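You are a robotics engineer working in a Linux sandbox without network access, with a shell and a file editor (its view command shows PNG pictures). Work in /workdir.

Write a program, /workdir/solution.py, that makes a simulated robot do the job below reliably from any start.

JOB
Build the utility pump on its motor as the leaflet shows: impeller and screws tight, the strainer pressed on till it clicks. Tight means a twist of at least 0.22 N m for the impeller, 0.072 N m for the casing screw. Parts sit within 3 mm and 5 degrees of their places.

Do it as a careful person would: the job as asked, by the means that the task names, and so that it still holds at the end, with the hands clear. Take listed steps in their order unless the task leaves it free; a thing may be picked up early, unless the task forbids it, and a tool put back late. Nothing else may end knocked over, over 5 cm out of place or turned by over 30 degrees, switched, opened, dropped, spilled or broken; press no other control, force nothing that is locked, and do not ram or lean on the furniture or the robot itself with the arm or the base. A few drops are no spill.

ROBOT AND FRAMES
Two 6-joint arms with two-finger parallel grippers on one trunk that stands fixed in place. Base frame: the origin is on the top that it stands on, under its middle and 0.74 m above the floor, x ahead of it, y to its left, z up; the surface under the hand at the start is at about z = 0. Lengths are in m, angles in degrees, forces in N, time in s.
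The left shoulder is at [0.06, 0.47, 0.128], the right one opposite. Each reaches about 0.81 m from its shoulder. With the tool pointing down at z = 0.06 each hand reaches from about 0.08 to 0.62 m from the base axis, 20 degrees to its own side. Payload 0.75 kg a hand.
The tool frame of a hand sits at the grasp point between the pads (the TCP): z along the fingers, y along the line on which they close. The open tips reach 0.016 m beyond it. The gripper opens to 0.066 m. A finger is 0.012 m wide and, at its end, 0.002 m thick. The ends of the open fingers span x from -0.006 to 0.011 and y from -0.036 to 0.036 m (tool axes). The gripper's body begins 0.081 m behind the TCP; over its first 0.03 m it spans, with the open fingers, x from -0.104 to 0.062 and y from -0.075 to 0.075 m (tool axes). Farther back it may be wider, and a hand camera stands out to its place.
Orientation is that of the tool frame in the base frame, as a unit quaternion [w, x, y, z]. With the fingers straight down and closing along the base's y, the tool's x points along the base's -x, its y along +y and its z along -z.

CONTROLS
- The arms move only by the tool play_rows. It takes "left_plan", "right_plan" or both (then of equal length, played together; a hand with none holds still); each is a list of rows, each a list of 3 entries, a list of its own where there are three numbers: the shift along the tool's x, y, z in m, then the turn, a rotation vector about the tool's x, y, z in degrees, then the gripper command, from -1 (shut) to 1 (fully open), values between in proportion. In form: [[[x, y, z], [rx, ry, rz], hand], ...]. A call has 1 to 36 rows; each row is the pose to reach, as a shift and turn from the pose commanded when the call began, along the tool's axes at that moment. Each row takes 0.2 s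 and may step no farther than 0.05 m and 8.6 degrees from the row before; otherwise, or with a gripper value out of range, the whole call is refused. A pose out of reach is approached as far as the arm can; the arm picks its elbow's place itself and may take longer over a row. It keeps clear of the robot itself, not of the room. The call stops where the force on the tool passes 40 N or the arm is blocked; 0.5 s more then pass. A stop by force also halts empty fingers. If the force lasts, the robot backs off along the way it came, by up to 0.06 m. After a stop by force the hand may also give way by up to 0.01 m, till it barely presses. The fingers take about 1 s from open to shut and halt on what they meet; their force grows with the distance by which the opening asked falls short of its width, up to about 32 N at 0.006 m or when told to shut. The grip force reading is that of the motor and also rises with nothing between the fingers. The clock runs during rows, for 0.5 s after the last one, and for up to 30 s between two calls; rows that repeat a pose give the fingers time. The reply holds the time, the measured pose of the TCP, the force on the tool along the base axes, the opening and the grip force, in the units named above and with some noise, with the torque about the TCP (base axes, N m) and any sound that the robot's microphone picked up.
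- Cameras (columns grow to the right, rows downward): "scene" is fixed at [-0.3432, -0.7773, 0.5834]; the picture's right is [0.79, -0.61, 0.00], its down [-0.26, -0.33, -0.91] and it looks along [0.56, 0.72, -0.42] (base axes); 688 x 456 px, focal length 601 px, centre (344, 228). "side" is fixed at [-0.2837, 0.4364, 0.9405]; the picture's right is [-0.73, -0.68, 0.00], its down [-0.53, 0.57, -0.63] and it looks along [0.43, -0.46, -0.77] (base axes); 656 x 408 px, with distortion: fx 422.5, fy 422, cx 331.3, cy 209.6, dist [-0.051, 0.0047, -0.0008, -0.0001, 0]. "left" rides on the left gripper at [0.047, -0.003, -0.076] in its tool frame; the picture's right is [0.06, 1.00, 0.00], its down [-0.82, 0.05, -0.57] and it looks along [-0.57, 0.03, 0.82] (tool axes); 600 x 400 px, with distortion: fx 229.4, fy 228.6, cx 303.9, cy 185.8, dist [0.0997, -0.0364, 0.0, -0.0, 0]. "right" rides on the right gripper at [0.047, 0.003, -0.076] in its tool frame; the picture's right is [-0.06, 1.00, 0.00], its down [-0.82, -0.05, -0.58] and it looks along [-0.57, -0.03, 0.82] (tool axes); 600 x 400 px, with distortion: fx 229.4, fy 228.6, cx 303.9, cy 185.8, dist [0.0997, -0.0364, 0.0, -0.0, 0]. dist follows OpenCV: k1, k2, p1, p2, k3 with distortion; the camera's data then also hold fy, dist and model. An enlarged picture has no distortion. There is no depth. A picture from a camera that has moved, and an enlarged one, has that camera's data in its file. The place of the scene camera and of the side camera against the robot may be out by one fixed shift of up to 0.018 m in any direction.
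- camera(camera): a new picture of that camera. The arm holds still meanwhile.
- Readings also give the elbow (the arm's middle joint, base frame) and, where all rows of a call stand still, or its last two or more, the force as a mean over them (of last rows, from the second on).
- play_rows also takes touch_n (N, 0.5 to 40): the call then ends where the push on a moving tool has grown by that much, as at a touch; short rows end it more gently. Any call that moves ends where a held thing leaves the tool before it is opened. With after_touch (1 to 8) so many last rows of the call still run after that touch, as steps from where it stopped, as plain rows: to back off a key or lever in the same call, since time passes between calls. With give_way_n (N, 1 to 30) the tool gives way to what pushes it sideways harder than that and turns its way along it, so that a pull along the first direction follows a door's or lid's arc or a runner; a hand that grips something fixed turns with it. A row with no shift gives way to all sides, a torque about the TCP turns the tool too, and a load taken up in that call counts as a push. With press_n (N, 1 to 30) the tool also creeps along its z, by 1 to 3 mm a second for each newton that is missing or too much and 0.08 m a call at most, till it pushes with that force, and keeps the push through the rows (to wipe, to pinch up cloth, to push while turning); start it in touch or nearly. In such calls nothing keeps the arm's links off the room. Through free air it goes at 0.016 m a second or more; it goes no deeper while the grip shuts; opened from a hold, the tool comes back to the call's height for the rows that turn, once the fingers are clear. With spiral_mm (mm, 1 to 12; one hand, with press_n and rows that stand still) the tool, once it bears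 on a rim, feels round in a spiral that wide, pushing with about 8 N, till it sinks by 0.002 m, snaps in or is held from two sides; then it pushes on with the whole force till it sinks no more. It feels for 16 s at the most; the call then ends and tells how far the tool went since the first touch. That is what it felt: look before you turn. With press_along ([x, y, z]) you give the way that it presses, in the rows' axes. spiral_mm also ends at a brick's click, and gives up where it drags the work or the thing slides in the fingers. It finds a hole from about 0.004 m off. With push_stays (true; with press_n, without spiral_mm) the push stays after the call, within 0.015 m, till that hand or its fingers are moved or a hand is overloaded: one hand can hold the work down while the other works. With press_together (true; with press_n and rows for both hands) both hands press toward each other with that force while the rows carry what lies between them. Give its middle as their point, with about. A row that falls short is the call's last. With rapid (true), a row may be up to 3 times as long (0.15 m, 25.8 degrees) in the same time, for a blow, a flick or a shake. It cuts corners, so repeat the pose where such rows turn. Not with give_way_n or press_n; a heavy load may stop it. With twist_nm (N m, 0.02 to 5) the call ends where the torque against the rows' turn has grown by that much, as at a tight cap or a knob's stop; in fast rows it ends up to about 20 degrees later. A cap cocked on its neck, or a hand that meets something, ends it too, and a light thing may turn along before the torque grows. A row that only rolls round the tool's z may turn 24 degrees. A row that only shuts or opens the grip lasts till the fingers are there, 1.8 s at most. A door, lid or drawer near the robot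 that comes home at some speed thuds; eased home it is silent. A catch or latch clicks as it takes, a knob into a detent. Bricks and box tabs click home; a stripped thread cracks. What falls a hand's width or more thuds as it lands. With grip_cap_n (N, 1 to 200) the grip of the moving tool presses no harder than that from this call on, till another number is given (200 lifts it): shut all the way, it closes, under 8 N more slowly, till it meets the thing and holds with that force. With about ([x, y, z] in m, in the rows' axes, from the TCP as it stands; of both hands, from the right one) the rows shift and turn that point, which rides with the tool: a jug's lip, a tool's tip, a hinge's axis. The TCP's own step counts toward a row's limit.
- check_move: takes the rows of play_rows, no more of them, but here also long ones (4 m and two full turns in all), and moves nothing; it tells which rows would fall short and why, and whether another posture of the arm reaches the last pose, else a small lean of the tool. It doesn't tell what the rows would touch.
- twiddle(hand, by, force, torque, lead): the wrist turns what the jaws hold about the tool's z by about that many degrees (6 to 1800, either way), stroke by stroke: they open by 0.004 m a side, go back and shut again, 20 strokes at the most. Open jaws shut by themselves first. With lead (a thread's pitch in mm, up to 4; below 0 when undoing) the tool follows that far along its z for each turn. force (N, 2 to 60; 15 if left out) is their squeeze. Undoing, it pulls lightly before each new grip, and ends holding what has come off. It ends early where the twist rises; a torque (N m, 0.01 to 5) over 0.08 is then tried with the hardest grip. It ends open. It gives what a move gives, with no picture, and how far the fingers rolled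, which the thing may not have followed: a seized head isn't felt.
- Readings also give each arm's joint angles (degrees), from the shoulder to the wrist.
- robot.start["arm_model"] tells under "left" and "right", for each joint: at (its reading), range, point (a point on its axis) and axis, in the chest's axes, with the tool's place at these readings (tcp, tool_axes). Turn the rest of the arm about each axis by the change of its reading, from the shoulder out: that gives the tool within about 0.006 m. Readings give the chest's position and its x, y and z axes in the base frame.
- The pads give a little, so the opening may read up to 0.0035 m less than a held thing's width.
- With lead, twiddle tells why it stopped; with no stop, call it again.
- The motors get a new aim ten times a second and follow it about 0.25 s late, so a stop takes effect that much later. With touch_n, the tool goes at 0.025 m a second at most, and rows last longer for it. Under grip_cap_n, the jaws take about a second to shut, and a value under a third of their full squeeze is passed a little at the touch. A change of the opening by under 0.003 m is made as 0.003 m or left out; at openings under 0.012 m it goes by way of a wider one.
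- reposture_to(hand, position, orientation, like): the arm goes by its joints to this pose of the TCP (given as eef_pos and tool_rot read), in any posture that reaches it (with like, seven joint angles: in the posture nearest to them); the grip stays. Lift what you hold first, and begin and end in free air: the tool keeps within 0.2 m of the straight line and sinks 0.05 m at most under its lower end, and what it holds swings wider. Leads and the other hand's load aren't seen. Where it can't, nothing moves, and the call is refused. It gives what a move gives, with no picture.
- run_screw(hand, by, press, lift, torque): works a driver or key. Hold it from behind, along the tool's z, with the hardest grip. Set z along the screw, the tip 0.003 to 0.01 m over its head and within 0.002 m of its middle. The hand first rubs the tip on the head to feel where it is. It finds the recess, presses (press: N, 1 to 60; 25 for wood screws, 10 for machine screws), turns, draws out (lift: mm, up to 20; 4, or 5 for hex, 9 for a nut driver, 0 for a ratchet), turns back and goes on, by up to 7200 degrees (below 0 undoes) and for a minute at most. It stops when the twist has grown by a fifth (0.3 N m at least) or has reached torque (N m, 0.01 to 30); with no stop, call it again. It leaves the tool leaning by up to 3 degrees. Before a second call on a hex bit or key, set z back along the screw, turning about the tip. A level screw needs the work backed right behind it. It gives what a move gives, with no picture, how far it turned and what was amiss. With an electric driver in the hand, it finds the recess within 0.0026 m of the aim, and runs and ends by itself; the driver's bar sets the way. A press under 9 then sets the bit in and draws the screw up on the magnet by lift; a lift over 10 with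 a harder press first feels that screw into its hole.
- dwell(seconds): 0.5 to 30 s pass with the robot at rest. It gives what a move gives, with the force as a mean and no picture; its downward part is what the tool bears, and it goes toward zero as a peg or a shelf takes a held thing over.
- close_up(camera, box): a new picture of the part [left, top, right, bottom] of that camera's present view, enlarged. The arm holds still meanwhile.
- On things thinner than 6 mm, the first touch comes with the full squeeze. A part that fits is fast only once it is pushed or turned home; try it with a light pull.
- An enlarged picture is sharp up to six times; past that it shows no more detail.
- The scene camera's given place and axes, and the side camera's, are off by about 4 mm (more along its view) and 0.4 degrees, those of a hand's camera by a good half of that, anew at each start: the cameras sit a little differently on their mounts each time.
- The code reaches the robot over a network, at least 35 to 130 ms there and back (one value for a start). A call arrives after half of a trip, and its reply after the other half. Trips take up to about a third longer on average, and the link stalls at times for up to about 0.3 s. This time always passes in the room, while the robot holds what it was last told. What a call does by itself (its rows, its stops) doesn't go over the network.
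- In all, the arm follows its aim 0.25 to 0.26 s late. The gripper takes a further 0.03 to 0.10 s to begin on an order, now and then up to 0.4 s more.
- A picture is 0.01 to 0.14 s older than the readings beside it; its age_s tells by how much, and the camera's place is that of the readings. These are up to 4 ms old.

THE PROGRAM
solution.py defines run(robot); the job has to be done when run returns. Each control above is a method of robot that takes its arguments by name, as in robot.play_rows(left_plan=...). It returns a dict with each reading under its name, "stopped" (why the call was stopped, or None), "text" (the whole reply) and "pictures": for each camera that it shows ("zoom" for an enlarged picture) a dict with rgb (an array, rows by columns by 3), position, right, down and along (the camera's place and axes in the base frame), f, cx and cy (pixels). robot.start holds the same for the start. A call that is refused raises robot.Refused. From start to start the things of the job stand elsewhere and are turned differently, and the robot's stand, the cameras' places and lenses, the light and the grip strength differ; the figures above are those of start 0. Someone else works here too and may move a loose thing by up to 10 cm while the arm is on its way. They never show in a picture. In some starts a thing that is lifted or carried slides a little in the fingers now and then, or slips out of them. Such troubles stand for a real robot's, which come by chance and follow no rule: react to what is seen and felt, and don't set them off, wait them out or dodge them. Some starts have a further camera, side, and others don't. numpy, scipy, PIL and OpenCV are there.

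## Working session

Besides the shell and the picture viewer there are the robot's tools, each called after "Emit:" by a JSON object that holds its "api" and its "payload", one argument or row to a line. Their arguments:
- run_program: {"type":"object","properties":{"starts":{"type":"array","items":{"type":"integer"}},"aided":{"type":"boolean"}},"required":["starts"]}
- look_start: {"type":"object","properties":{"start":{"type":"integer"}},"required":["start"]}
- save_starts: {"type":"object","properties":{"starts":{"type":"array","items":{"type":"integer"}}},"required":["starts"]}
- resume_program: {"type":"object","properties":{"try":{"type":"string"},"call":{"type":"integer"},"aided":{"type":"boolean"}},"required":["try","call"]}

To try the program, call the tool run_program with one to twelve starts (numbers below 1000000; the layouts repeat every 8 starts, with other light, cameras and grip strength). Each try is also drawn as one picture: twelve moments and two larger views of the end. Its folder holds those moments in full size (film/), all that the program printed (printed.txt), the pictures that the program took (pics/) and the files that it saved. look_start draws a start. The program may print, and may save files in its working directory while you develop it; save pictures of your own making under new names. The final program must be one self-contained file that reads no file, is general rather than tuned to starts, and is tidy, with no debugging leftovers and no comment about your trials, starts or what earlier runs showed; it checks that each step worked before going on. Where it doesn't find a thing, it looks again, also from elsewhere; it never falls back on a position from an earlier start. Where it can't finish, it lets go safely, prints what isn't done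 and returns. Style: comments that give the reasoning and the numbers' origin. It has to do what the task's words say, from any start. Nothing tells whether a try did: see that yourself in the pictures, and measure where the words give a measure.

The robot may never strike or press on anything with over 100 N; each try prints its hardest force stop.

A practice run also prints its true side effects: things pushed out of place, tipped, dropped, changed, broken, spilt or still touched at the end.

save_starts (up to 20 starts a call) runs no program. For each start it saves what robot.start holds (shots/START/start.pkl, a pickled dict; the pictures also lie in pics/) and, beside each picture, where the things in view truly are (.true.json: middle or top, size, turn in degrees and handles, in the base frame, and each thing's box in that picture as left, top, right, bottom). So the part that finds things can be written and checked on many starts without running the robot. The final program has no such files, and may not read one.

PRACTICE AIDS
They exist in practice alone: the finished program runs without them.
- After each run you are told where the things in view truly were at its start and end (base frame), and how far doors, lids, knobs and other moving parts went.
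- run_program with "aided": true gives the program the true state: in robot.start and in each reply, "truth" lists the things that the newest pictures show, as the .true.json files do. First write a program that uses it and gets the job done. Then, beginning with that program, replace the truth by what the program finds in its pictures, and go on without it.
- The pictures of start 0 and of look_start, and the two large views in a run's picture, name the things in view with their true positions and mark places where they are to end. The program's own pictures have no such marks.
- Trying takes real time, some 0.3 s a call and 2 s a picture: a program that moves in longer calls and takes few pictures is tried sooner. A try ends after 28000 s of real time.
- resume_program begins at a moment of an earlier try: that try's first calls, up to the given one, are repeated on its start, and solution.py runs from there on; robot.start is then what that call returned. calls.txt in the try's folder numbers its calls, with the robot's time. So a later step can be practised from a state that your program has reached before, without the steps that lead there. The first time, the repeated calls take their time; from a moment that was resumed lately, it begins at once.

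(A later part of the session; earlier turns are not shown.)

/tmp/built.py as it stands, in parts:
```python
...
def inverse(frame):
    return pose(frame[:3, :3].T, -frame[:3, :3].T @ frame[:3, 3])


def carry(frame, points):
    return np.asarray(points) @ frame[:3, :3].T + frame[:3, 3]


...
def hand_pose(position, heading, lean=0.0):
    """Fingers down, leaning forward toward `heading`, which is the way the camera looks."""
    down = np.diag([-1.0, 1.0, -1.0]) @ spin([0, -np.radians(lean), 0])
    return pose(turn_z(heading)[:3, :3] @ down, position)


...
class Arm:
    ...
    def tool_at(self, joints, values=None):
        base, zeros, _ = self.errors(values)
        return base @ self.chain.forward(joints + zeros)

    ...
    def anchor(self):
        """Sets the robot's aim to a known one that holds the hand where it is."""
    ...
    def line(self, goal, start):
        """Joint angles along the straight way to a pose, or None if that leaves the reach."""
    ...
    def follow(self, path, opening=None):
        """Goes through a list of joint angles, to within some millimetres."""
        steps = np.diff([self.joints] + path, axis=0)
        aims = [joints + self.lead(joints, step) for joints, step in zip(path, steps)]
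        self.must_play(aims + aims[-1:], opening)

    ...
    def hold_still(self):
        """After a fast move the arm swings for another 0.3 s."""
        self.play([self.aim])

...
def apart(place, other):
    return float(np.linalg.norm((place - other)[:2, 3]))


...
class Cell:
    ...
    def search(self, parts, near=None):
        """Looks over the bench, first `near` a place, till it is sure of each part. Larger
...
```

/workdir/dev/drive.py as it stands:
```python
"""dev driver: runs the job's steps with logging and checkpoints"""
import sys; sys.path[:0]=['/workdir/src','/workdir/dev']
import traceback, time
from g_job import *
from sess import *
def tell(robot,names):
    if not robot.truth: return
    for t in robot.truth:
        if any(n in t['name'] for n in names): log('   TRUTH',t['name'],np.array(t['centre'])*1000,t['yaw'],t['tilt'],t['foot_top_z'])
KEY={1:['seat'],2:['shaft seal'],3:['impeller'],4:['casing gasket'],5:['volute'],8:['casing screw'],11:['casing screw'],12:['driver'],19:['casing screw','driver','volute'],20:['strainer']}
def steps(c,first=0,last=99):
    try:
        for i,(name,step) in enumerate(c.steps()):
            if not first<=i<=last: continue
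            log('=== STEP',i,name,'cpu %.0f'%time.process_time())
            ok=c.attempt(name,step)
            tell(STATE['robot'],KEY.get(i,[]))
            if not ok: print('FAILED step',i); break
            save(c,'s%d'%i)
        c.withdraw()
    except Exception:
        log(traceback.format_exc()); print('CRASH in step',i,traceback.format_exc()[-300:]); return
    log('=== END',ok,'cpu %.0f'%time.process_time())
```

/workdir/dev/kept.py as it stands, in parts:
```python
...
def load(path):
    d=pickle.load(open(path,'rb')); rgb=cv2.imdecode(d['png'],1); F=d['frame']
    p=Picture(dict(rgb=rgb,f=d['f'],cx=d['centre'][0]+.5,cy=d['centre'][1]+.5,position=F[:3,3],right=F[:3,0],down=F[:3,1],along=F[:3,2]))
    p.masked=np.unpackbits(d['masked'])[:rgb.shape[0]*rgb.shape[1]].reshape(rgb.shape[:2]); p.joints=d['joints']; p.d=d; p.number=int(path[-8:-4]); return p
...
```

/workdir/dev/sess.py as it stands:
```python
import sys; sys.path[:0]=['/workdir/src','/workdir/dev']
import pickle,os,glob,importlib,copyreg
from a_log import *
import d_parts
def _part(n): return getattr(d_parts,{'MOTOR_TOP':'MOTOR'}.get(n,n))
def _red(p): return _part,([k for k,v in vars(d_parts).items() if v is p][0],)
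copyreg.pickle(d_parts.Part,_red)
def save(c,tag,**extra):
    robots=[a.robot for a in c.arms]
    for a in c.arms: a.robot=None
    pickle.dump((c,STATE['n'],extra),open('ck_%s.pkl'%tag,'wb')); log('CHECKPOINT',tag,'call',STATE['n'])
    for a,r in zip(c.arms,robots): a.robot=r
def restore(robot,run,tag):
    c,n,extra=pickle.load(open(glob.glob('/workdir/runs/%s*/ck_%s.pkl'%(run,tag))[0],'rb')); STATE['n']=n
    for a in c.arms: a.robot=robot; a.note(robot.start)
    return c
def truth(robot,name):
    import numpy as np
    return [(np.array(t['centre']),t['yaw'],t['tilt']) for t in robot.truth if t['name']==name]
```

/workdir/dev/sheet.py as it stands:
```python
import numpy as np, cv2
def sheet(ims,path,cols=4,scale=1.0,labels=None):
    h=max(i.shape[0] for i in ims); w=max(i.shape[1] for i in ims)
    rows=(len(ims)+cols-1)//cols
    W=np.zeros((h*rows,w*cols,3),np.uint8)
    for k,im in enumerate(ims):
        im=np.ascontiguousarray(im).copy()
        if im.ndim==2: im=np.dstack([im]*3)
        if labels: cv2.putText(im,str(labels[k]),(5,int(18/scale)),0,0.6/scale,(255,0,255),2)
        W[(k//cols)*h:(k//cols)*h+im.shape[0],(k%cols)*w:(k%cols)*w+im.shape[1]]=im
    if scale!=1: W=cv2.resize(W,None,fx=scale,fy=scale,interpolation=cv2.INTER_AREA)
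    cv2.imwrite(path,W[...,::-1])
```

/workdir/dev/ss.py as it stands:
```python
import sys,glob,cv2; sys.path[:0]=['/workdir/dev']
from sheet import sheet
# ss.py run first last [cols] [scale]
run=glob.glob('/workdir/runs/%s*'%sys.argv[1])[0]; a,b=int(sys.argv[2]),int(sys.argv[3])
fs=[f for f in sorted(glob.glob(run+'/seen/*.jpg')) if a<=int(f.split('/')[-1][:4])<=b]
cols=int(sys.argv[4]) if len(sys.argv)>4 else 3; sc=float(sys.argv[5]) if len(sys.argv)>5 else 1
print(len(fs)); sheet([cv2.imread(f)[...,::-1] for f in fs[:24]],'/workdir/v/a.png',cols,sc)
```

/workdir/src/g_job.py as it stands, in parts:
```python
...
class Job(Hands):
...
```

View /workdir/v/a.png

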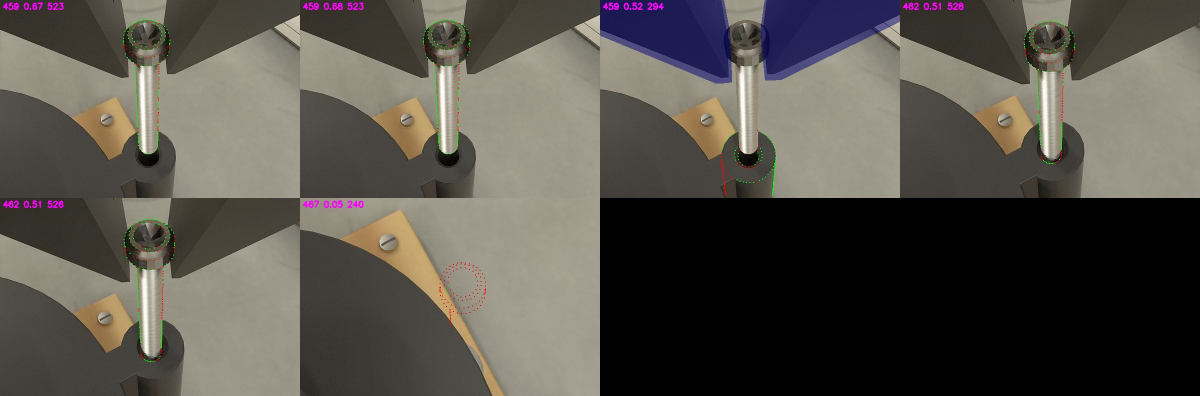

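```bash
cd /workdir; awk '/STEP 7 /{f=1} f' runs/057_start69/log.txt | grep -v "locate\|check_move" | head -36 | cut -c1-150; n=$(grep -m1 TROUBLE runs/057_start69/log.txt | sed 's/\[\([0-9]*\).*/\1/'); python3 dev/ss.py 057_start69 $((n-9)) $n 4 0.5
```

```text
[384 523s] === STEP 7 put the second screw in cpu 44
[391 532s] approach screw left lean 0 turn -81
[393 534s]   land [ 0.51 -0.78  0.5 ] 0.40 [-0.01  0.4  -0.83 -0.12  0.3  -0.35] [ 2.  -2.9  3.2]
[394 536s]   land [ 0.83  0.02 -0.41] 0.21 [ 0.04  0.32 -0.68 -0.22  0.24 -0.03] [-0.4  2.4  1.4]
[395 538s]   land [-0.37 -0.3   0.69] 0.11 [ 0.11  0.25 -0.6  -0.22  0.19 -0.08] [ 0.6 -0.4  3.9]
[399 542s] shut 7.8 [ 0.09 -1.46  1.08] [ 1.61 -0.91  4.55]
[401 545s] held screw 0.50 [ 3.28  0.62 56.5 ] [ 0.16 -0.85] open 7.8
[404 551s] held screw 0.65 [ 3.26  0.62 56.48] [ 0.19 -0.85] open 7.8
[404 551s] line up [ 0.41 -0.45 43.22]
[405 554s]   land [0.31 0.29 1.35] 0.24 [ 0.11  0.25 -0.6  -0.22  0.19 -0.08] [  4.6 -15.    3.7]
[406 554s] held screw 0.73 [ 3.29  0.63 56.44] [ 0.18 -0.87] open 7.8
[406 554s] line up [ 0.13  0.87 16.44]
[407 556s]   land [1.1  0.58 0.84] 0.38 [ 0.11  0.25 -0.6  -0.22  0.19 -0.08] [  4.8 -16.4   5.2]
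[408 558s]   land [0.39 1.16 1.22] 0.14 [ 0.09  0.39 -0.77 -0.02  0.32 -0.04] [ 3.2 -9.4  2.7]
[409 560s]   land [-0.02 -0.57  1.14] 0.15 [ 0.15  0.45 -0.8  -0.05  0.22  0.06] [  4.3 -15.5   4.9]
[410 560s] held screw 0.70 [ 3.4   0.68 56.65] [ 0.08 -0.92] open 7.8
[410 560s] line up [-0.36 -0.87  6.99]
[411 563s]   land [-1.24 -1.21  1.79] 0.21 [ 0.15  0.45 -0.8  -0.05  0.22  0.06] [  4.7 -14.2   4.5]
[412 565s]   land [0.68 1.65 0.3 ] 0.37 [ 0.03  0.25 -0.32 -0.16 -0.05 -0.26] [  4.3 -15.7   4.5]
[413 566s]   land [ 0.95 -0.78  3.12] 0.43 [ 0.25  0.67 -0.94 -0.33  0.24  0.27] [  3.  -10.4   4.3]
[414 568s]   land [-1.87  0.11 -0.12] 0.09 [ 0.24  0.75 -0.88 -0.22  0.32  0.22] [ 3.2 -7.2  1.4]
[415 570s]   land [ 0.67 -1.44  1.91] 0.22 [ 0.03  0.82 -1.   -0.23  0.32  0.08] [ 2.3 -6.3  1.2]
[416 572s]   land [ 1.48  0.79 -1.33] 0.38 [ 0.05  0.65 -0.55 -0.19  0.23  0.  ] [  5.  -14.1   5. ]
[417 572s] held screw 0.70 [ 3.42  0.62 56.58] [ 0.1  -0.84] open 7.8
[417 572s] line up [1.55 1.11 4.79]
[418 575s]   land [ 1.34  1.31 -1.21] 0.35 [ 0.05  0.65 -0.55 -0.19  0.23  0.  ] [  4.  -13.4   4.9]
[419 577s]   land [-0.12 -0.05 -0.9 ] 0.07 [ 0.15  0.62 -0.62 -0.01  0.08 -0.05] [  3.7 -11.3   2.9]
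[420 577s] held screw 0.71 [ 3.46  0.63 56.5 ] [ 0.09 -0.87] open 7.8
[420 577s] line up [-0.3  -0.29  5.24]
[425 582s] held screw 0.61 [ 3.69  0.59 56.46] [-0.15 -0.83] open 7.8
[425 582s] lowered [-0.95 -0.54 -7.42] -1.5 [  3.5 -13.3   4.3]
[427 585s] play_rows ['heard: thud']
[429 587s] screw 1 0.16 [-3.27  1.62] head 45.26
[429 587s] TROUBLE put the second screw in a screw doesn't show in its ear
[439 598s] approach screw left lean 0 turn -24
[441 600s]   land [-0.57 -0.8  -1.31] 0.24 [ 0.15  0.62 -0.62 -0.01  0.08 -0.05] [ 1.2 -0.2  3.8]
6
```

View /workdir/v/a.png

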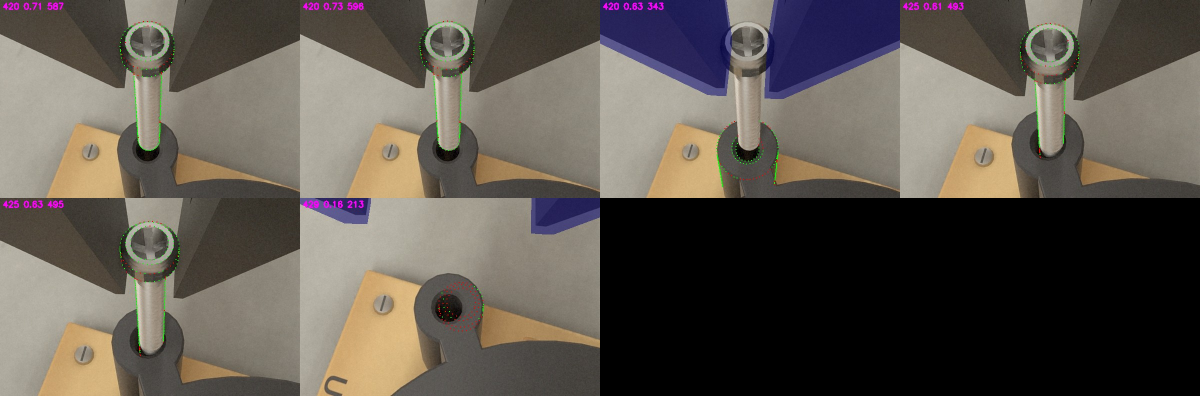

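```bash
cd /workdir; grep -E "^(42[0-9]) " runs/057_start69/moves.txt | cut -c1-150; python3 - <<'E'
import glob,re,numpy as np
out=[]
for d in sorted(glob.glob('/workdir/runs/05[47]_*')):
    step=0; row=[]
    for l in open(d+'/log.txt'):
        m=re.search(r'=== STEP (\d+)',l)
        if m: step=int(m[1])
        if 6<=step<=8 and ' lowered ' in l:
            v=[float(x) for x in re.findall(r'-?\d+\.\d*',l.split('lowered')[1])]; row.append('%.1f/%.0f'%(np.hypot(v[0],v[1]),v[2]))
        if 6<=step<=8 and 'TROUBLE' in l and row and row[-1][-1]!='!': row[-1]+='!'
    out.append(d[-2:]+': '+' '.join(row))
print(' | '.join(out))
E
```

```text
421 left 3 76.724 20.164 66.783 0.934 93.682 1.466 76.518 21.594 67.118 0.731 93.690 1.310 0.0078 3.3 -14.6 5.0 0.14 -0.03 -0.07
422 left 1 76.724 20.159 67.103 0.934 93.366 1.461 76.477 21.606 67.193 0.819 93.531 1.270 0.0078 3.6 -13.5 3.9 0.15 0.01 -0.06
423 left 1 76.724 20.156 67.327 0.934 93.146 1.458 76.492 21.623 67.168 0.819 93.540 1.285 0.0078 3.1 -13.9 3.9 0.14 0.02 -0.04
424 left 1 76.724 20.153 67.550 0.934 92.926 1.454 76.513 21.581 67.730 0.820 93.020 1.299 0.0078 3.5 -13.3 4.3 0.15 0.01 -0.13
426 left 3 76.724 20.168 69.262 0.934 91.199 1.424 76.563 21.552 69.706 0.732 91.145 1.322 0.0078 4.2 -13.6 2.9 0.13 0.02 -0.08
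427 left 2 76.724 20.168 69.262 0.934 91.199 1.424 76.558 21.540 69.738 0.749 90.963 1.316 0.0240 0.4 -1.47 0.15 -0.16 0.07 -0.02
428 left 5 76.709 21.512 60.832 0.739 98.987 1.437 76.572 21.540 62.762 0.737 98.099 1.330 0.0240 -3.8 15.9 -6.9 -0.11 -0.06 -0.05
40: 1.0/-7! | 41: 1.1/-7 6.0/4 1.5/-6 0.7/-6 | 42: 0.5/-7! 0.3/-7 0.3/-6 | 43: 0.4/-6 0.7/-9 0.9/-6 | 44: 1.0/-6 1.4/0 0.2/-7 0.4/-6! 0.7/-6 | 45: 0.3/-7! 1.1/-7! 0.9/-6! | 46:  | 47: 1.1/-7 1.0/-6 0.9/-6 | 56: 1.2/-6 1.5/-7 1.9/-6 | 57: 0.2/-6 1.1/-6 0.1/-6 | 58: 0.8/-7 1.3/-6 1.4/-6 | 59: 1.2/-6 0.7/-8 0.9/-7 | 60: 1.0/-6 0.6/-6 0.7/-6 | 61: 1.4/-7 0.9/-7 1.4/-5 | 62: 0.9/-6 0.4/-6 0.9/-6 | 63: 1.9/-6! 0.5/-6! 1.4/-6 | 64: 0.6/-6 1.4/-7 1.8/-6 | 65: 0.8/-6 0.9/-6 1.4/-6 | 66:  | 69: 1.4/-7 1.1/-7! 1.9/-6!
```

```bash
cd /workdir; sed -n 425,428p runs/057_start69/calls.txt | cut -c1-100; cat > solution.py <<'E'
import sys; sys.path[:0]=['/workdir/src','/workdir/dev']
import numpy as np, cv2
def run(robot):
    hand='left' if robot.start['left_grip_width']<0.012 else 'right'
    n=[0]
    def look(tag):
        r=robot.close_up(camera=hand,box=[200,130,400,263])
        cv2.imwrite('x%d.png'%n[0],np.array(r['pictures']['zoom']['rgb'])[...,::-1]); n[0]+=1
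        r=robot.camera(camera='scene')
        print(tag,[(t['name'][:8],t['centre'],t['yaw'],t['tilt']) for t in r.get('truth',[]) if ('casing screw' in t['name'] and t['centre'][2]>0.05) or 'volute' in t['name']])
    look('held')
    r=robot.play_rows(**{hand+'_plan':[[[0,0,0],[0,0,0],2*24/66-1]]*2}); print([l for l in r['text'].split('\n') if 'heard' in l])
    look('open')
    robot.dwell(seconds=0.5); look('wait')
    r=robot.play_rows(**{hand+'_plan':[[[0,0,-0.01*i],[0,0,0],2*24/66-1] for i in range(1,5)]})
    look('up')
E
```

```text
425 581.6 s close_up
426 583.5 s play_rows
427 585.2 s play_rows
428 586.9 s play_rows
```

Emit:
{"api": "resume_program", "payload": {
  "try": "057_start69",
  "call": 426,
  "aided": true
}}

```text
start 69: the program ran to its end; ended at 589 s after 11 calls; force stops 0; side effects: none; picture: runs/058_start69/film.png
truly, at the start (base frame, m): seal seat middle [0.197, -0.154, 0.005], turned 93.0 degrees; shaft seal middle [0.112, -0.061, 0.006], turned 96.0 degrees; casing gasket middle [0.137, -0.291, 0.016], turned 116.0 degrees; volute casing middle [0.016, 0.265, 0.025], turned 106.0 degrees; impeller middle [0.032, -0.11, 0.006], turned 116.0 degrees; casing screw middle [0.271, 0.126, 0.029], turned 121.0 degrees; casing screw middle [0.251, 0.161, 0.029], turned 121.0 degrees; casing screw middle [0.23, 0.195, 0.029], turned 121.0 degrees; inlet strainer middle [0.175, 0.374, 0.012], turned 74.0 degrees; screw holder middle [0.251, 0.161, 0.012], turned 121.0 degrees; stubby screwdriver middle [0.245, 0.461, 0.054], turned -95.0 degrees; gasket rest middle [0.137, -0.291, 0.007], turned 116.0 degrees; driver holder middle [0.243, 0.464, 0.018], turned 95.0 degrees
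truly, at the end (base frame, m): seal seat middle [0.124, 0.07, 0.105], turned 111.0 degrees; shaft seal middle [0.124, 0.07, 0.116], turned 99.0 degrees; casing gasket middle [0.124, 0.07, 0.102], turned 168.0 degrees; volute casing middle [0.115, 0.082, 0.129], turned 90.0 degrees; impeller middle [0.124, 0.07, 0.127], turned -92.0 degrees; casing screw middle [0.064, 0.07, 0.124], turned 26.0 degrees; casing screw middle [0.158, 0.021, 0.124], turned -19.0 degrees; casing screw middle [0.23, 0.195, 0.029], turned 121.0 degrees; inlet strainer middle [0.175, 0.374, 0.012], turned 74.0 degrees; screw holder middle [0.251, 0.161, 0.012], turned 121.0 degrees; gasket rest middle [0.137, -0.291, 0.007], turned 116.0 degrees; leaflet middle [-0.206, 0.132, 0.133], turned 83.0 degrees
held [('volute c', [0.115, 0.082, 0.129], 90.0, 0), ('casing s', [0.064, 0.07, 0.124], 26.0, 0), ('casing s', [0.157, 0.021, 0.146], 24.0, 0)]
[]
open [('volute c', [0.115, 0.082, 0.129], 90.0, 0), ('casing s', [0.064, 0.07, 0.124], 26.0, 0), ('casing s', [0.158, 0.021, 0.124], -19.0, 0)]
wait [('volute c', [0.115, 0.082, 0.129], 90.0, 0), ('casing s', [0.064, 0.07, 0.124], 26.0, 0), ('casing s', [0.158, 0.021, 0.124], -19.0, 0)]
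up [('volute c', [0.115, 0.082, 0.129], 90.0, 0), ('casing s', [0.064, 0.07, 0.124], 26.0, 0), ('casing s', [0.158, 0.021, 0.124], -19.0, 0)]
```

Emit:
{"api": "resume_program", "payload": {
  "try": "057_start63",
  "call": 464,
  "aided": true
}}

```text
start 63: the program ran to its end; ended at 581 s after 11 calls; force stops 0; side effects: none; picture: runs/059_start63/film.png
truly, at the start (base frame, m): seal seat middle [0.036, 0.229, 0.005], turned -107.0 degrees; shaft seal middle [-0.038, 0.166, 0.006], turned -94.0 degrees; casing gasket middle [0.231, 0.377, 0.016], turned -128.0 degrees; volute casing middle [0.281, -0.207, 0.025], turned -89.0 degrees; impeller middle [0.257, 0.225, 0.006], turned -76.0 degrees; casing screw middle [0.017, -0.115, 0.029], turned -76.0 degrees; casing screw middle [0.027, -0.154, 0.029], turned -76.0 degrees; casing screw middle [0.037, -0.193, 0.029], turned -76.0 degrees; inlet strainer middle [0.228, -0.396, 0.012], turned -61.0 degrees; leaflet middle [0.476, 0.14, 0.133], turned -79.0 degrees; gasket rest middle [0.231, 0.377, 0.007], turned -128.0 degrees; stubby screwdriver middle [0.05, -0.284, 0.054], turned 83.0 degrees; driver holder middle [0.052, -0.287, 0.018], turned -87.0 degrees
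truly, at the end (base frame, m): shaft seal middle [0.176, 0.03, 0.116], turned -38.0 degrees; casing gasket middle [0.176, 0.03, 0.102], turned -178.0 degrees; volute casing middle [0.158, 0.022, 0.131], turned -168.0 degrees; impeller middle [0.176, 0.03, 0.127], turned 44.0 degrees; casing screw middle [0.182, -0.026, 0.125], turned 143.0 degrees; casing screw middle [0.027, -0.154, 0.029], turned -76.0 degrees; casing screw middle [0.037, -0.193, 0.029], turned -76.0 degrees; inlet strainer middle [0.228, -0.396, 0.012], turned -61.0 degrees; gasket rest middle [0.231, 0.377, 0.007], turned -128.0 degrees; leaflet middle [0.476, 0.14, 0.133], turned -79.0 degrees; screw holder middle [0.027, -0.154, 0.012], turned -76.0 degrees; stubby screwdriver middle [0.05, -0.284, 0.054], turned 83.0 degrees; driver holder middle [0.052, -0.287, 0.018], turned -87.0 degrees
held [('volute c', [0.184, 0.019, 0.129], -90.0, 0), ('casing s', [0.236, 0.032, 0.145], -89.0, 1)]
[]
open [('volute c', [0.158, 0.022, 0.131], -168.0, 5), ('casing s', [0.182, -0.026, 0.125], 143.0, 5)]
wait [('volute c', [0.158, 0.022, 0.131], -168.0, 5), ('casing s', [0.182, -0.026, 0.125], 143.0, 5)]
up [('volute c', [0.158, 0.022, 0.131], -168.0, 5), ('casing s', [0.182, -0.026, 0.125], 143.0, 5)]
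```

```bash
cd /workdir; python3 -c "
import cv2,numpy as np
cv2.imwrite('v/a.png',np.hstack([cv2.imread('runs/059_start63/x0.png'),cv2.imread('runs/058_start69/x0.png')]))"; grep -n "def let_go" -A4 src/f_hands.py | head -3
```

```text
323:    def let_go(self, arm, opening=None):
324-        part, arm.load = arm.load.part, None
325-        arm.open_to(opening or GRIPS[part].opening)
```

View /workdir/v/a.png

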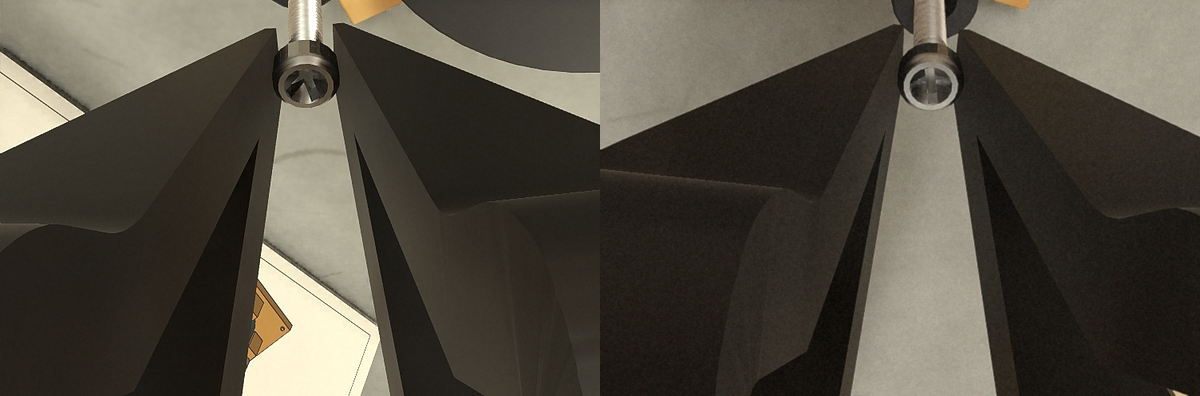

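```bash
cd /workdir; cat > dev/exp_release.py <<'E'
import numpy as np, cv2, os
from scipy.spatial.transform import Rotation
def run(robot):
    hand='left' if robot.start['left_grip_width']<0.012 else 'right'
    k=int(open('/tmp/variant').read()); open('/tmp/variant','w').write(str(k+1))
    w,x,y,z=robot.start[hand+'_tool_rot']; R=Rotation.from_quat([x,y,z,w]).as_matrix()
    def look(tag):
        r=robot.camera(camera='scene')
        print(tag,*['%s %s %d %d'%(t['name'][:1],[round(v*1000) for v in t['centre']],t['yaw'],t['tilt']) for t in r.get('truth',[]) if ('casing screw' in t['name'] and t['centre'][2]>0.05) or 'volute' in t['name']])
    def move(v,g=-1,n=3): robot.play_rows(**{hand+'_plan':[[(np.array(v)*0.001*(i+1)/n@R).tolist(),[0,0,0],g] for i in range(n)]})
    print('variant',k)
    if k==0:
        move((0,-4,0)); look('moved'); move((0,-1,0)); look('moved')
    if k==1:
        for i in range(3): move((0,0,-6.5)); look('down')
    if k==2:
        move((0,0,14)); look('up')
    move((0,0,0),2*24/66-1,2); look('open')
E
cp dev/exp_release.py solution.py; echo 0 > /tmp/variant
```

```text
(no output)
```

Emit:
{"api": "resume_program", "payload": {
  "try": "057_start63",
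  "call": 464,
  "aided": true
}}

```text
start 63: the program ran to its end; ended at 580 s after 6 calls; force stops 0; side effects: none; picture: runs/060_start63/film.png
truly, at the start (base frame, m): seal seat middle [0.036, 0.229, 0.005], turned -107.0 degrees; shaft seal middle [-0.038, 0.166, 0.006], turned -94.0 degrees; casing gasket middle [0.231, 0.377, 0.016], turned -128.0 degrees; volute casing middle [0.281, -0.207, 0.025], turned -89.0 degrees; impeller middle [0.257, 0.225, 0.006], turned -76.0 degrees; casing screw middle [0.017, -0.115, 0.029], turned -76.0 degrees; casing screw middle [0.027, -0.154, 0.029], turned -76.0 degrees; casing screw middle [0.037, -0.193, 0.029], turned -76.0 degrees; inlet strainer middle [0.228, -0.396, 0.012], turned -61.0 degrees; leaflet middle [0.476, 0.14, 0.133], turned -79.0 degrees; gasket rest middle [0.231, 0.377, 0.007], turned -128.0 degrees; stubby screwdriver middle [0.05, -0.284, 0.054], turned 83.0 degrees; driver holder middle [0.052, -0.287, 0.018], turned -87.0 degrees
truly, at the end (base frame, m): casing gasket middle [0.176, 0.03, 0.102], turned -178.0 degrees; volute casing middle [0.185, 0.019, 0.129], turned -90.0 degrees; impeller middle [0.176, 0.03, 0.127], turned 44.0 degrees; casing screw middle [0.236, 0.03, 0.124], turned -66.0 degrees; casing screw middle [0.027, -0.154, 0.029], turned -76.0 degrees; casing screw middle [0.037, -0.193, 0.029], turned -76.0 degrees; inlet strainer middle [0.228, -0.396, 0.012], turned -61.0 degrees; leaflet middle [0.476, 0.14, 0.133], turned -79.0 degrees; gasket rest middle [0.231, 0.377, 0.007], turned -128.0 degrees; screw holder middle [0.027, -0.154, 0.012], turned -76.0 degrees; stubby screwdriver middle [0.05, -0.284, 0.054], turned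 83.0 degrees; driver holder middle [0.052, -0.287, 0.018], turned -87.0 degrees
variant 0
moved v [184, 18, 129] -91 0 c [235, 28, 145] -89 0
moved v [184, 18, 129] -92 0 c [235, 27, 145] -89 1
open v [185, 19, 129] -90 0 c [236, 30, 124] -66 0
```

Emit:
{"api": "resume_program", "payload": {
  "try": "057_start63",
  "call": 464,
  "aided": true
}}

```text
start 63: the program ran to its end; ended at 581 s after 8 calls; force stops 0; side effects: none; picture: runs/061_start63/film.png
truly, at the start (base frame, m): seal seat middle [0.036, 0.229, 0.005], turned -107.0 degrees; shaft seal middle [-0.038, 0.166, 0.006], turned -94.0 degrees; casing gasket middle [0.231, 0.377, 0.016], turned -128.0 degrees; volute casing middle [0.281, -0.207, 0.025], turned -89.0 degrees; impeller middle [0.257, 0.225, 0.006], turned -76.0 degrees; casing screw middle [0.017, -0.115, 0.029], turned -76.0 degrees; casing screw middle [0.027, -0.154, 0.029], turned -76.0 degrees; casing screw middle [0.037, -0.193, 0.029], turned -76.0 degrees; inlet strainer middle [0.228, -0.396, 0.012], turned -61.0 degrees; leaflet middle [0.476, 0.14, 0.133], turned -79.0 degrees; gasket rest middle [0.231, 0.377, 0.007], turned -128.0 degrees; stubby screwdriver middle [0.05, -0.284, 0.054], turned 83.0 degrees; driver holder middle [0.052, -0.287, 0.018], turned -87.0 degrees
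truly, at the end (base frame, m): casing gasket middle [0.176, 0.03, 0.102], turned -178.0 degrees; volute casing middle [0.184, 0.019, 0.129], turned -90.0 degrees; impeller middle [0.176, 0.03, 0.127], turned 44.0 degrees; casing screw middle [0.236, 0.03, 0.124], turned -110.0 degrees; casing screw middle [0.027, -0.154, 0.029], turned -76.0 degrees; casing screw middle [0.037, -0.193, 0.029], turned -76.0 degrees; inlet strainer middle [0.228, -0.396, 0.012], turned -61.0 degrees; leaflet middle [0.476, 0.14, 0.133], turned -79.0 degrees; gasket rest middle [0.231, 0.377, 0.007], turned -128.0 degrees; screw holder middle [0.027, -0.154, 0.012], turned -76.0 degrees; stubby screwdriver middle [0.05, -0.284, 0.054], turned 83.0 degrees; driver holder middle [0.052, -0.287, 0.018], turned -87.0 degrees
variant 1
down v [184, 19, 129] -90 0 c [235, 31, 138] -89 1
down v [184, 19, 129] -90 0 c [235, 31, 133] -89 1
down v [184, 19, 129] -90 0 c [235, 31, 127] -89 1
open v [184, 19, 129] -90 0 c [236, 30, 124] -110 0
```

```bash
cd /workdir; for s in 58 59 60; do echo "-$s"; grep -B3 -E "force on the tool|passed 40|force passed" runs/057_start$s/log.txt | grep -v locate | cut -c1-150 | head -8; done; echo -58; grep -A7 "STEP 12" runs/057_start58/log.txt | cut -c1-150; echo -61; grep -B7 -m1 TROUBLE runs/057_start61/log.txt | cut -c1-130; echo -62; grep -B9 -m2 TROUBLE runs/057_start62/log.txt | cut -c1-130
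```

```text
-58
[546 652s] screw 0 0.56 [0.08 0.65] head 42.73
[548 655s]   land [ 0.49 -0.41  0.6 ] 0.31 [ 0.15  0.18 -0.44 -0.21  0.06  0.01] [ 1.6 -1.   3.3]
[553 665s] play_rows ['stopped in row 10 (left hand): the force on the tool passed its limit at 40 N (the readings are from after the stop); the comma
--
[568 686s] screw 0 0.54 [0.54 0.68] head 41.67
[570 689s]   land [0.13 0.08 0.84] 0.04 [ 0.02  1.04 -0.13 -0.39  0.37  0.5 ] [ 0.2 -0.5  2.8]
[576 699s] play_rows ['stopped in row 10 (left hand): the force on the tool passed its limit at 40 N (the readings are from after the stop); the comma
-59
[618 755s] screw 1 0.58 [ 0.55 -0.45] head 43.59
[620 758s]   land [-0.   -0.21  0.66] 0.17 [-0.09  0.18 -0.41  0.06  0.07 -0.28] [ 0.7 -0.7  4.3]
[625 768s] play_rows ['stopped in row 10 (left hand): the force on the tool passed its limit at 40 N (the readings are from after the stop); the comma
-60
[554 697s]   land [ 0.72 -0.22  2.34] 0.33 [ 0.23  0.45 -0.9  -0.13  0.26  0.15] [ 0.3 -1.3  3.7]
[561 708s] screw 0 0.58 [0.41 0.28] head 41.47
[564 716s] play_rows ['stopped in row 10 (left hand): the force on the tool passed its limit at 40 N (the readings are from after the stop); the comma
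-58
[758 958s] === STEP 12 bring the screwdriver within reach cpu 65
[763 965s]     locate 0.58 232 [ 0.11  0.17 -2.82] [-1.64 -0.12  1.11]
[764 965s]     locate 0.68 382 [-0.17  0.19 -2.04] [-0.43 -0.08 87.89]
[764 965s] spot [ 0.16 -0.06  0.  ] 15.440037453175293
[767 968s]     locate 0.61 233 [ 0.05  0.03 -0.45] [0.02 0.12 0.1 ]
[768 968s]     locate 0.69 374 [-0.21  0.03 -1.88] [-0.35 -0.31 -2.23]
[769 968s] check_move ["right hand would fall short: row 11, 12 (row 11: the arm would meet the robot's body; short by 0.016 m and 0.0 degrees; anothe
[770 968s] check_move ["right hand would fall short: row 13, 14 (row 13: the arm would meet the robot's body; short by 0.015 m and 0.0 degrees; anothe
-61
[203 217s]   land [ 1.77 -0.21  2.15] 0.28 [-0.04  0.44 -0.66 -0.03  0.28 -0.1 ] [ 1.9 12.2  1.9]
[204 218s]   land [-1.13  0.08  6.56] 0.46 [ 0.19  0.73 -0.98 -0.12  0.55  0.23] [1.6 9.8 3.8]
[205 220s]   land [ 0.23 -0.35 -2.27] 0.68 [-0.02  1.03 -0.55  0.08  0.21  0.17] [ 1.9 13.8  2.8]
[206 223s]   land [ 0.89  0.3  -3.16] 0.32 [ 0.01  0.58  0.09  0.05 -0.37  0.05] [ 0.3 -5.9 -4.7]
[207 225s]   land [ 0.36 -0.2  -4.46] 0.31 [ 0.06  0.3   0.16  0.16 -0.32 -0.14] [ 3.  22.8  4.4]
[208 225s]     locate 0.29 1078 [-0.  -0.2 -0.2] [-0.16  0.01 -4.56]
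[208 225s]     locate 0.29 1078 [-0.   -0.2  -0.21] [-0.16  0.02 -4.54]
[208 225s] TROUBLE screw the impeller on the impeller doesn't show in the fingers as it should
-62
[521 678s]   land [0.25 0.85 2.66] 0.19 [ 0.14  0.16 -0.52 -0.19  0.16  0.1 ] [ 0.9 -0.2  4.2]
[522 679s]   land [ 0.34 -0.33  2.05] 0.24 [ 0.17  0.34 -0.66 -0.16  0.2   0.07] [ 2.  -2.   4.4]
[529 690s]     locate 0.66 47 [-0.01 -0.01 -0.28] [ 0. -0.  0.]
[529 690s] screw 0 0.66 [ 0.47 -0.81] head 42.41
[531 693s]   land [ 0.26 -0.05  2.58] 0.32 [ 0.17  0.34 -0.66 -0.16  0.2   0.07] [ 1.2 -1.   4.2]
[538 704s]     locate 0.47 265 [ 0.06 -0.09 -0.23] [ 0.08  0.06 -0.  ]
[538 704s] screw 0 0.47 [ 0.53 -0.9 ] head 41.74
[543 714s]     locate 0.03 269 [-0.48  3.12 -0.05] [0.02 0.01 0.  ]
[543 714s] screw 0 0.03 [0.05 2.22] head 41.24
[545 717s] TROUBLE run the first screw down the fingers missed a screw's head
[550 724s]   land [ 7.71 10.6  32.85] 2.32 [ 0.17  0.34 -0.66 -0.16  0.2   0.07] [ 2.1 -3.6  4.5]
[550 724s] TROUBLE run the first screw down something holds the left hand back
```

```bash
cd /workdir; echo -58; grep -E "^(549|55[0-7]) " runs/057_start58/moves.txt | cut -c1-150; grep -E "^\[553" runs/057_start58/log.txt | cut -c1-420; echo -62; grep -E "^(53[6-9]|54[0-9]|550) " runs/057_start62/moves.txt | cut -c1-150; grep -E "^\[(539|54[0-9])" runs/057_start62/log.txt | grep -v locate| cut -c1-250
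```

```text
-58
549 left 2 71.473 9.405 90.272 2.817 78.483 99.151 71.150 9.771 90.207 2.873 78.532 98.841 0.0150 1.1 -2.3 3.5 0.1 -0.04 -0.05
550 left 1 71.473 9.488 90.641 2.816 78.032 99.152 71.155 9.894 90.640 2.879 77.976 98.817 0.0150 0.5 -1.3 3.7 0.11 -0.03 -0.04
551 left 2 71.473 9.488 90.641 2.816 78.032 99.152 71.216 9.922 90.710 2.738 78.095 98.879 0.0078 0.93 -0.69 5.55 0.19 -0.03 -0.06
552 left 9 71.473 9.488 90.641 2.816 78.032 -100.000 71.730 10.088 90.528 2.982 78.337 -99.359 0.0078 -0.5 -0.9 7.7 -0.01 0.04 0.13
553 left 10 71.473 9.488 90.641 2.816 78.032 100.000 70.944 9.622 91.409 1.898 81.105 49.484 0.0146 -0.2 3.8 -0.6 -0.06 0.04 0.11
554 left 1 70.944 9.622 91.409 1.898 81.105 49.484 70.944 9.622 91.409 1.898 81.105 49.484 0.0150 -1.32 3.2 -1.3 -0.09 -0.1 0.1
556 left 2 71.090 7.754 89.724 1.697 82.451 49.428 70.925 8.432 90.522 1.904 82.004 49.400 0.0150 0.0 -0.2 -4.6 -0.12 -0.02 0.13
557 left 11 71.473 9.259 89.571 2.817 79.330 99.148 71.133 8.768 89.291 3.107 79.228 98.016 0.0150 0.2 1.5 2.3 0.08 -0.04 -0.12
[553 665s] play_rows ['stopped in row 10 (left hand): the force on the tool passed its limit at 40 N (the readings are from after the stop); the commanded pose is now the measured one']
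[553 665s] STOPPED [ 0.53 -0.13 -0.77  0.92 -3.07 50.52] [-0.2  3.8 -0.6]
-62
536 left 10 68.366 22.312 71.610 0.793 84.118 100.000 68.244 22.850 71.733 0.840 84.459 99.088 0.0154 0.3 2.5 5.4 0.01 0.05 -0.17
537 left 1 68.366 22.312 71.610 0.793 84.118 100.000 68.245 22.848 71.735 0.838 84.456 99.341 0.0154 -0.32 2.68 5.23 0.14 0.05 -0.16
539 left 2 68.366 22.312 71.610 0.793 84.118 100.000 68.254 22.761 71.857 0.758 84.066 99.575 0.0080 1.8 -1.86 6.25 0.12 0.1 -0.17
540 left 9 68.366 22.312 71.610 0.793 84.118 -100.000 68.307 22.847 71.686 1.016 84.208 -99.540 0.0080 -0.1 0.1 3.2 -0.13 0.06 0.14
541 left 10 68.366 22.312 71.610 0.793 84.118 100.000 68.125 22.724 71.855 0.739 84.336 99.118 0.0150 -1.1 4.7 1.3 -0.09 -0.04 -0.1
542 left 1 68.366 22.312 71.610 0.793 84.118 100.000 68.143 22.799 71.736 0.722 84.491 99.612 0.0150 -2.07 7.96 1.03 -0.14 0.03 -0.14
544 left 2 68.366 22.312 71.610 0.793 84.118 100.000 67.718 20.785 71.223 -0.249 86.452 99.372 0.0000 1.41 -4.04 -3.32 0.09 0.14 -0.11
545 left 2 68.366 22.312 71.610 0.793 84.118 100.000 67.669 20.804 71.110 -0.174 86.899 99.428 0.0199 -0.75 -0.27 -4.8 0.0 0.03 0.1
546 left 2 68.366 22.312 71.610 0.793 84.118 100.000 67.585 20.776 71.081 -0.146 86.729 99.343 0.0260 1.25 -5.01 -2.13 0.11 0.0 0.12
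547 left 8 67.755 20.385 62.145 -0.309 94.872 99.294 66.908 18.188 61.023 -1.324 97.723 98.698 0.0260 -6.1 14.2 -8.7 -0.13 0.06 -0.03
549 left 3 68.352 22.096 65.787 0.792 90.157 100.656 67.234 19.408 64.866 -0.520 92.539 99.671 0.0199 2.9 -2.5 5.5 0.14 -0.04 -0.12
550 left 6 68.360 22.134 68.784 0.792 87.122 100.649 67.164 19.463 67.768 -0.293 89.606 99.776 0.0199 2.1 -3.6 4.5 0.15 -0.05 -0.09
[543 714s] screw 0 0.03 [0.05 2.22] head 41.24
[545 717s] TROUBLE run the first screw down the fingers missed a screw's head
```

```bash
cd /workdir; cat > /tmp/t3.py <<'E'
import sys,re; sys.path[:0]=['/workdir/src','/workdir/dev']
from drive import *
rows=[]
for d in sorted(glob.glob('/workdir/runs/057_*')):
    if not os.path.exists(d+'/ck_s11.pkl'): continue
    c,n1,_=pickle.load(open(d+'/ck_s11.pkl','rb')); n0=pickle.load(open(d+'/ck_s8.pkl','rb'))[1]
    bad={int(re.match(r'\[(\d+)',l)[1]) for l in open(d+'/log.txt') if 'passed its limit' in l}|({541} if d.endswith('62') else set())
    M=[l.split() for l in open(d+'/moves.txt')]; M=[m for m in M if n0<int(m[0])<=n1]
    for a,b in zip(M,M[1:]):
        if a[2]=='9' and b[2]=='10' and float(a[15])<0.01:
            arm=[x for x in c.arms if x.name==a[1]][0]; out=[]
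            for m in (a,b):
                T=arm.tool_at(np.radians([float(v) for v in m[9:15]])); s=min(c.screws.values(),key=lambda s:apart(s,T))
                out+=[carry(T,TIP_CORNERS)[:,2].min()/MM-139.2,*carry(inverse(T),np.r_[s[:2,3],0.142])[:2]/MM]
            rows.append((int(b[0]) in bad,*out,float(a[18])))
R=np.array(rows,float); print(len(R)); print('bad\n',R[R[:,0]>0,1:])
for q in (2,10,50,90,98): print(q,np.percentile(R[R[:,0]==0,1:],q,axis=0))
E
python3 /tmp/t3.py; python3 dev/ss.py 057_start62 538 543 2 0.7
```

```text
236
bad
 [[  1.1    2.25   0.25   0.45  -3.71 -16.39   7.7 ]
 [ -0.18   2.83   0.24  -0.57   1.85 -16.05   5.8 ]
 [  2.84   2.41   0.14   1.67  -2.48  -1.24   5.9 ]
 [  0.11   1.13   0.16  -0.75   5.94 -15.99   2.8 ]
 [  0.53   0.43  -0.08   0.7    2.56  -0.72   3.2 ]]
2 [  0.12  -0.2   -0.3   -0.45  -3.78 -14.07  -0.34]
10 [ 0.55  0.68 -0.18  0.06 -1.89 -2.05  1.2 ]
50 [ 1.73  1.82  0.07  0.69 -0.11 -1.02  4.6 ]
90 [ 3.19  2.55  0.32  2.24  2.92 -0.04  8.1 ]
98 [4.08 3.06 0.47 3.01 6.37 0.52 9.  ]
2
```

View /workdir/v/a.png

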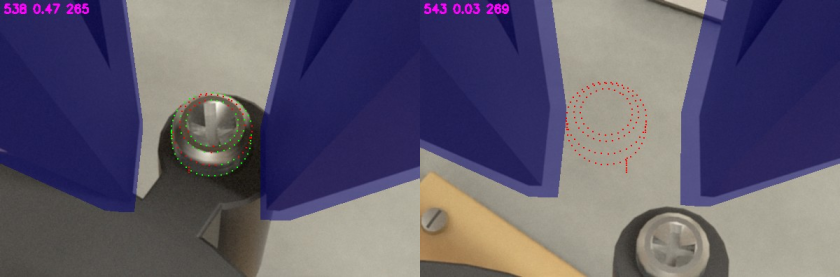

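```bash
cd /workdir; python3 dev/ss.py 057_start61 201 208 2 0.6; grep -E "^(19[89]|20[0-7]) " runs/057_start61/moves.txt | cut -c1-135; grep -E "^\[(769|77[0-9]|78[0-2]) " runs/057_start58/log.txt | grep -v locate | cut -c1-130
```

```text
3
198 right 6 83.135 40.857 40.055 -0.486 97.893 -135.102 83.001 42.871 40.282 -0.702 97.899 -135.207 0.0558 2.0 13.3 -0.3 0.01 0.06 0.11
199 right 6 83.088 40.596 40.004 -0.371 97.884 -135.257 82.854 42.685 40.235 -0.398 98.024 -135.787 0.0558 3.1 18.0 2.4 -0.13 -0.05 0.0
202 right 6 83.113 40.891 39.429 -0.392 98.302 -136.455 83.013 42.646 39.570 -0.455 98.314 -136.725 0.0558 3.5 17.0 3.0 -0.15 -0.03 0.1
203 right 6 83.093 41.108 39.157 -0.484 98.561 -136.358 82.754 42.718 39.439 -0.509 98.474 -136.886 0.0558 1.9 12.2 1.9 0.08 -0.12 0.09
204 right 6 83.319 41.396 38.838 -0.583 98.831 -136.036 83.184 42.730 38.570 -0.817 99.181 -136.510 0.0558 1.6 9.8 3.8 -0.13 0.09 0.09
205 right 6 83.115 41.697 39.263 -0.374 98.496 -136.089 82.931 43.651 38.585 -0.560 99.270 -136.357 0.0558 1.9 13.8 2.8 -0.14 -0.06 0.0
206 right 6 83.144 41.249 39.908 -0.403 97.918 -136.211 82.931 43.193 39.596 -0.713 98.256 -136.371 0.0547 0.3 -5.9 -4.7 0.18 -0.05 0.0
207 right 6 83.193 40.960 39.973 -0.298 97.969 -136.400 82.940 42.980 40.236 -0.613 97.877 -136.813 0.0544 3.0 22.8 4.4 -0.57 -0.21 0.1
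[769 968s] check_move ["right hand would fall short: row 11, 12 (row 11: the arm would meet the robot's body; short by 0.016 m and
[770 968s] check_move ["right hand would fall short: row 13, 14 (row 13: the arm would meet the robot's body; short by 0.015 m and
[771 968s] check_move ["right hand would fall short: row 17, 18 (row 17: the arm would meet the robot's body; short by 0.013 m and
[772 968s] check_move ["right hand would fall short: row 22, 23 (row 22: the arm would meet the robot's body; short by 0.014 m and
[773 968s] check_move ["right hand would fall short: row 24, 25 (row 24: the arm would meet the robot's body; short by 0.016 m and
[773 968s] TROUBLE bring the screwdriver within reach neither arm can get at the driver's stand
[775 973s] spot [ 0.16 -0.06  0.  ] 15.440037453175293
[780 976s] check_move ["right hand would fall short: row 11, 12 (row 11: the arm would meet the robot's body; short by 0.015 m and
[781 976s] check_move ["right hand would fall short: row 13, 14 (row 13: the arm would meet the robot's body; short by 0.015 m and
[782 976s] check_move ["right hand would fall short: row 17, 18 (row 17: the arm would meet the robot's body; short by 0.014 m and
```

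View /workdir/v/a.png

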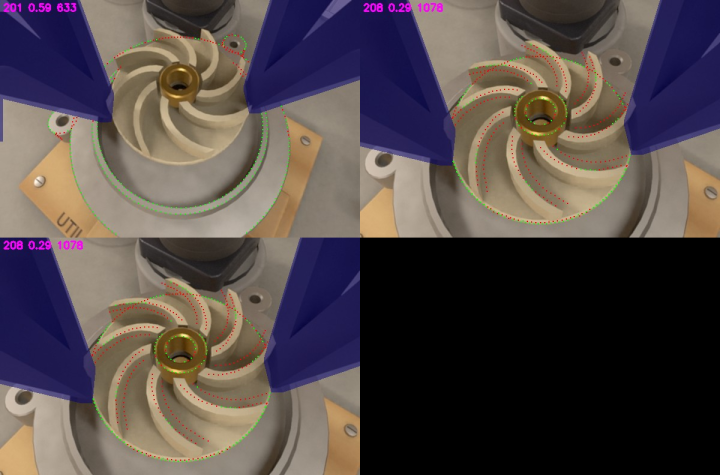

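```bash
cd /workdir; ls runs/056_start42/film | head -14 | tr '\n' ' '; python3 -c "
import cv2,numpy as np
a=cv2.imread('shots/2/pics/000_side.png'); b=cv2.imread('shots/2/pics/000_scene.png')
cv2.imwrite('v/a.png',np.hstack([cv2.resize(a,(733,456)),b]))"
```

```text
00_0s.png 01_51s.png 02_98s.png 03_140s.png 04_217s.png 05_336s.png 06_522s.png 07_682s.png 08_843s.png 09_985s.png 10_1228s.png 11_1454s.png 
```

View /workdir/v/a.png

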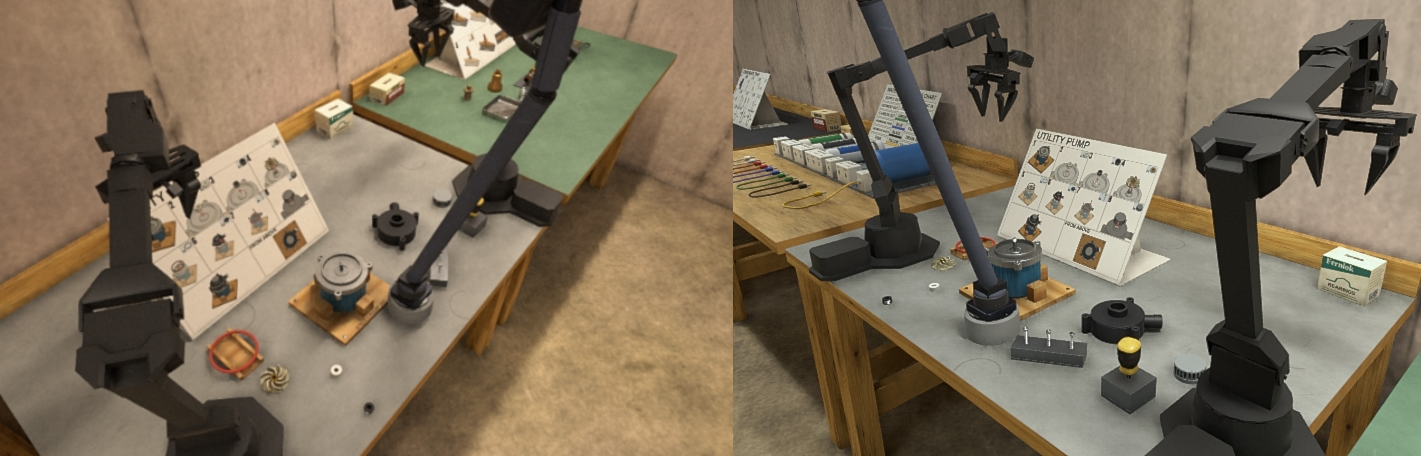

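```bash
cd /workdir; cat > solution.py <<'E'
import sys; sys.path[:0]=['/workdir/src','/workdir/dev']
from drive import *
def run(robot):
    robot=Spy(robot); c=Job(robot); arm=c.arms[1]; ims=[]
    for heading in (-38,52,100):
        arm.anchor(); g=hand_pose((0.22,-0.27,0.2),heading); arm.follow(arm.line(g,arm.joints)); arm.hold_still()
        P=robot.start['pictures']['scene']; T=arm.tool
        def px(P,pts):
            d=pts-np.array(P['position']); z=d@np.array(P['along']); return np.c_[P['cx']+P['f']*(d@np.array(P['right']))/z,P['cy']+P['f']*(d@np.array(P['down']))/z]
        u,v=px(P,carry(T,[(0,0,-0.07)]))[0]
        Z=robot.close_up(camera='scene',box=[int(u-110),int(v-73),int(u+110),int(v+73)])['pictures']['zoom']; im=np.ascontiguousarray(np.array(Z['rgb'])[...,::-1]); im=(255*(im/255.)**.55).astype(np.uint8)
        for (x0,x1,y),col in (((-35,35,75),(0,255,0)),((-104,62,35),(0,0,255))):
            cv2.polylines(im,[px(Z,carry(T,np.array([(x0,-y,-81),(x1,-y,-81),(x1,y,-81),(x0,y,-81)])*MM)).round().astype(np.int32)],True,col,1)
        ims.append(cv2.resize(im,(560,372)))
    cv2.imwrite('/workdir/v/a.png',np.hstack(ims)); cv2.imwrite('a.png',np.hstack(ims))
E
```

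```text
(no output)
```

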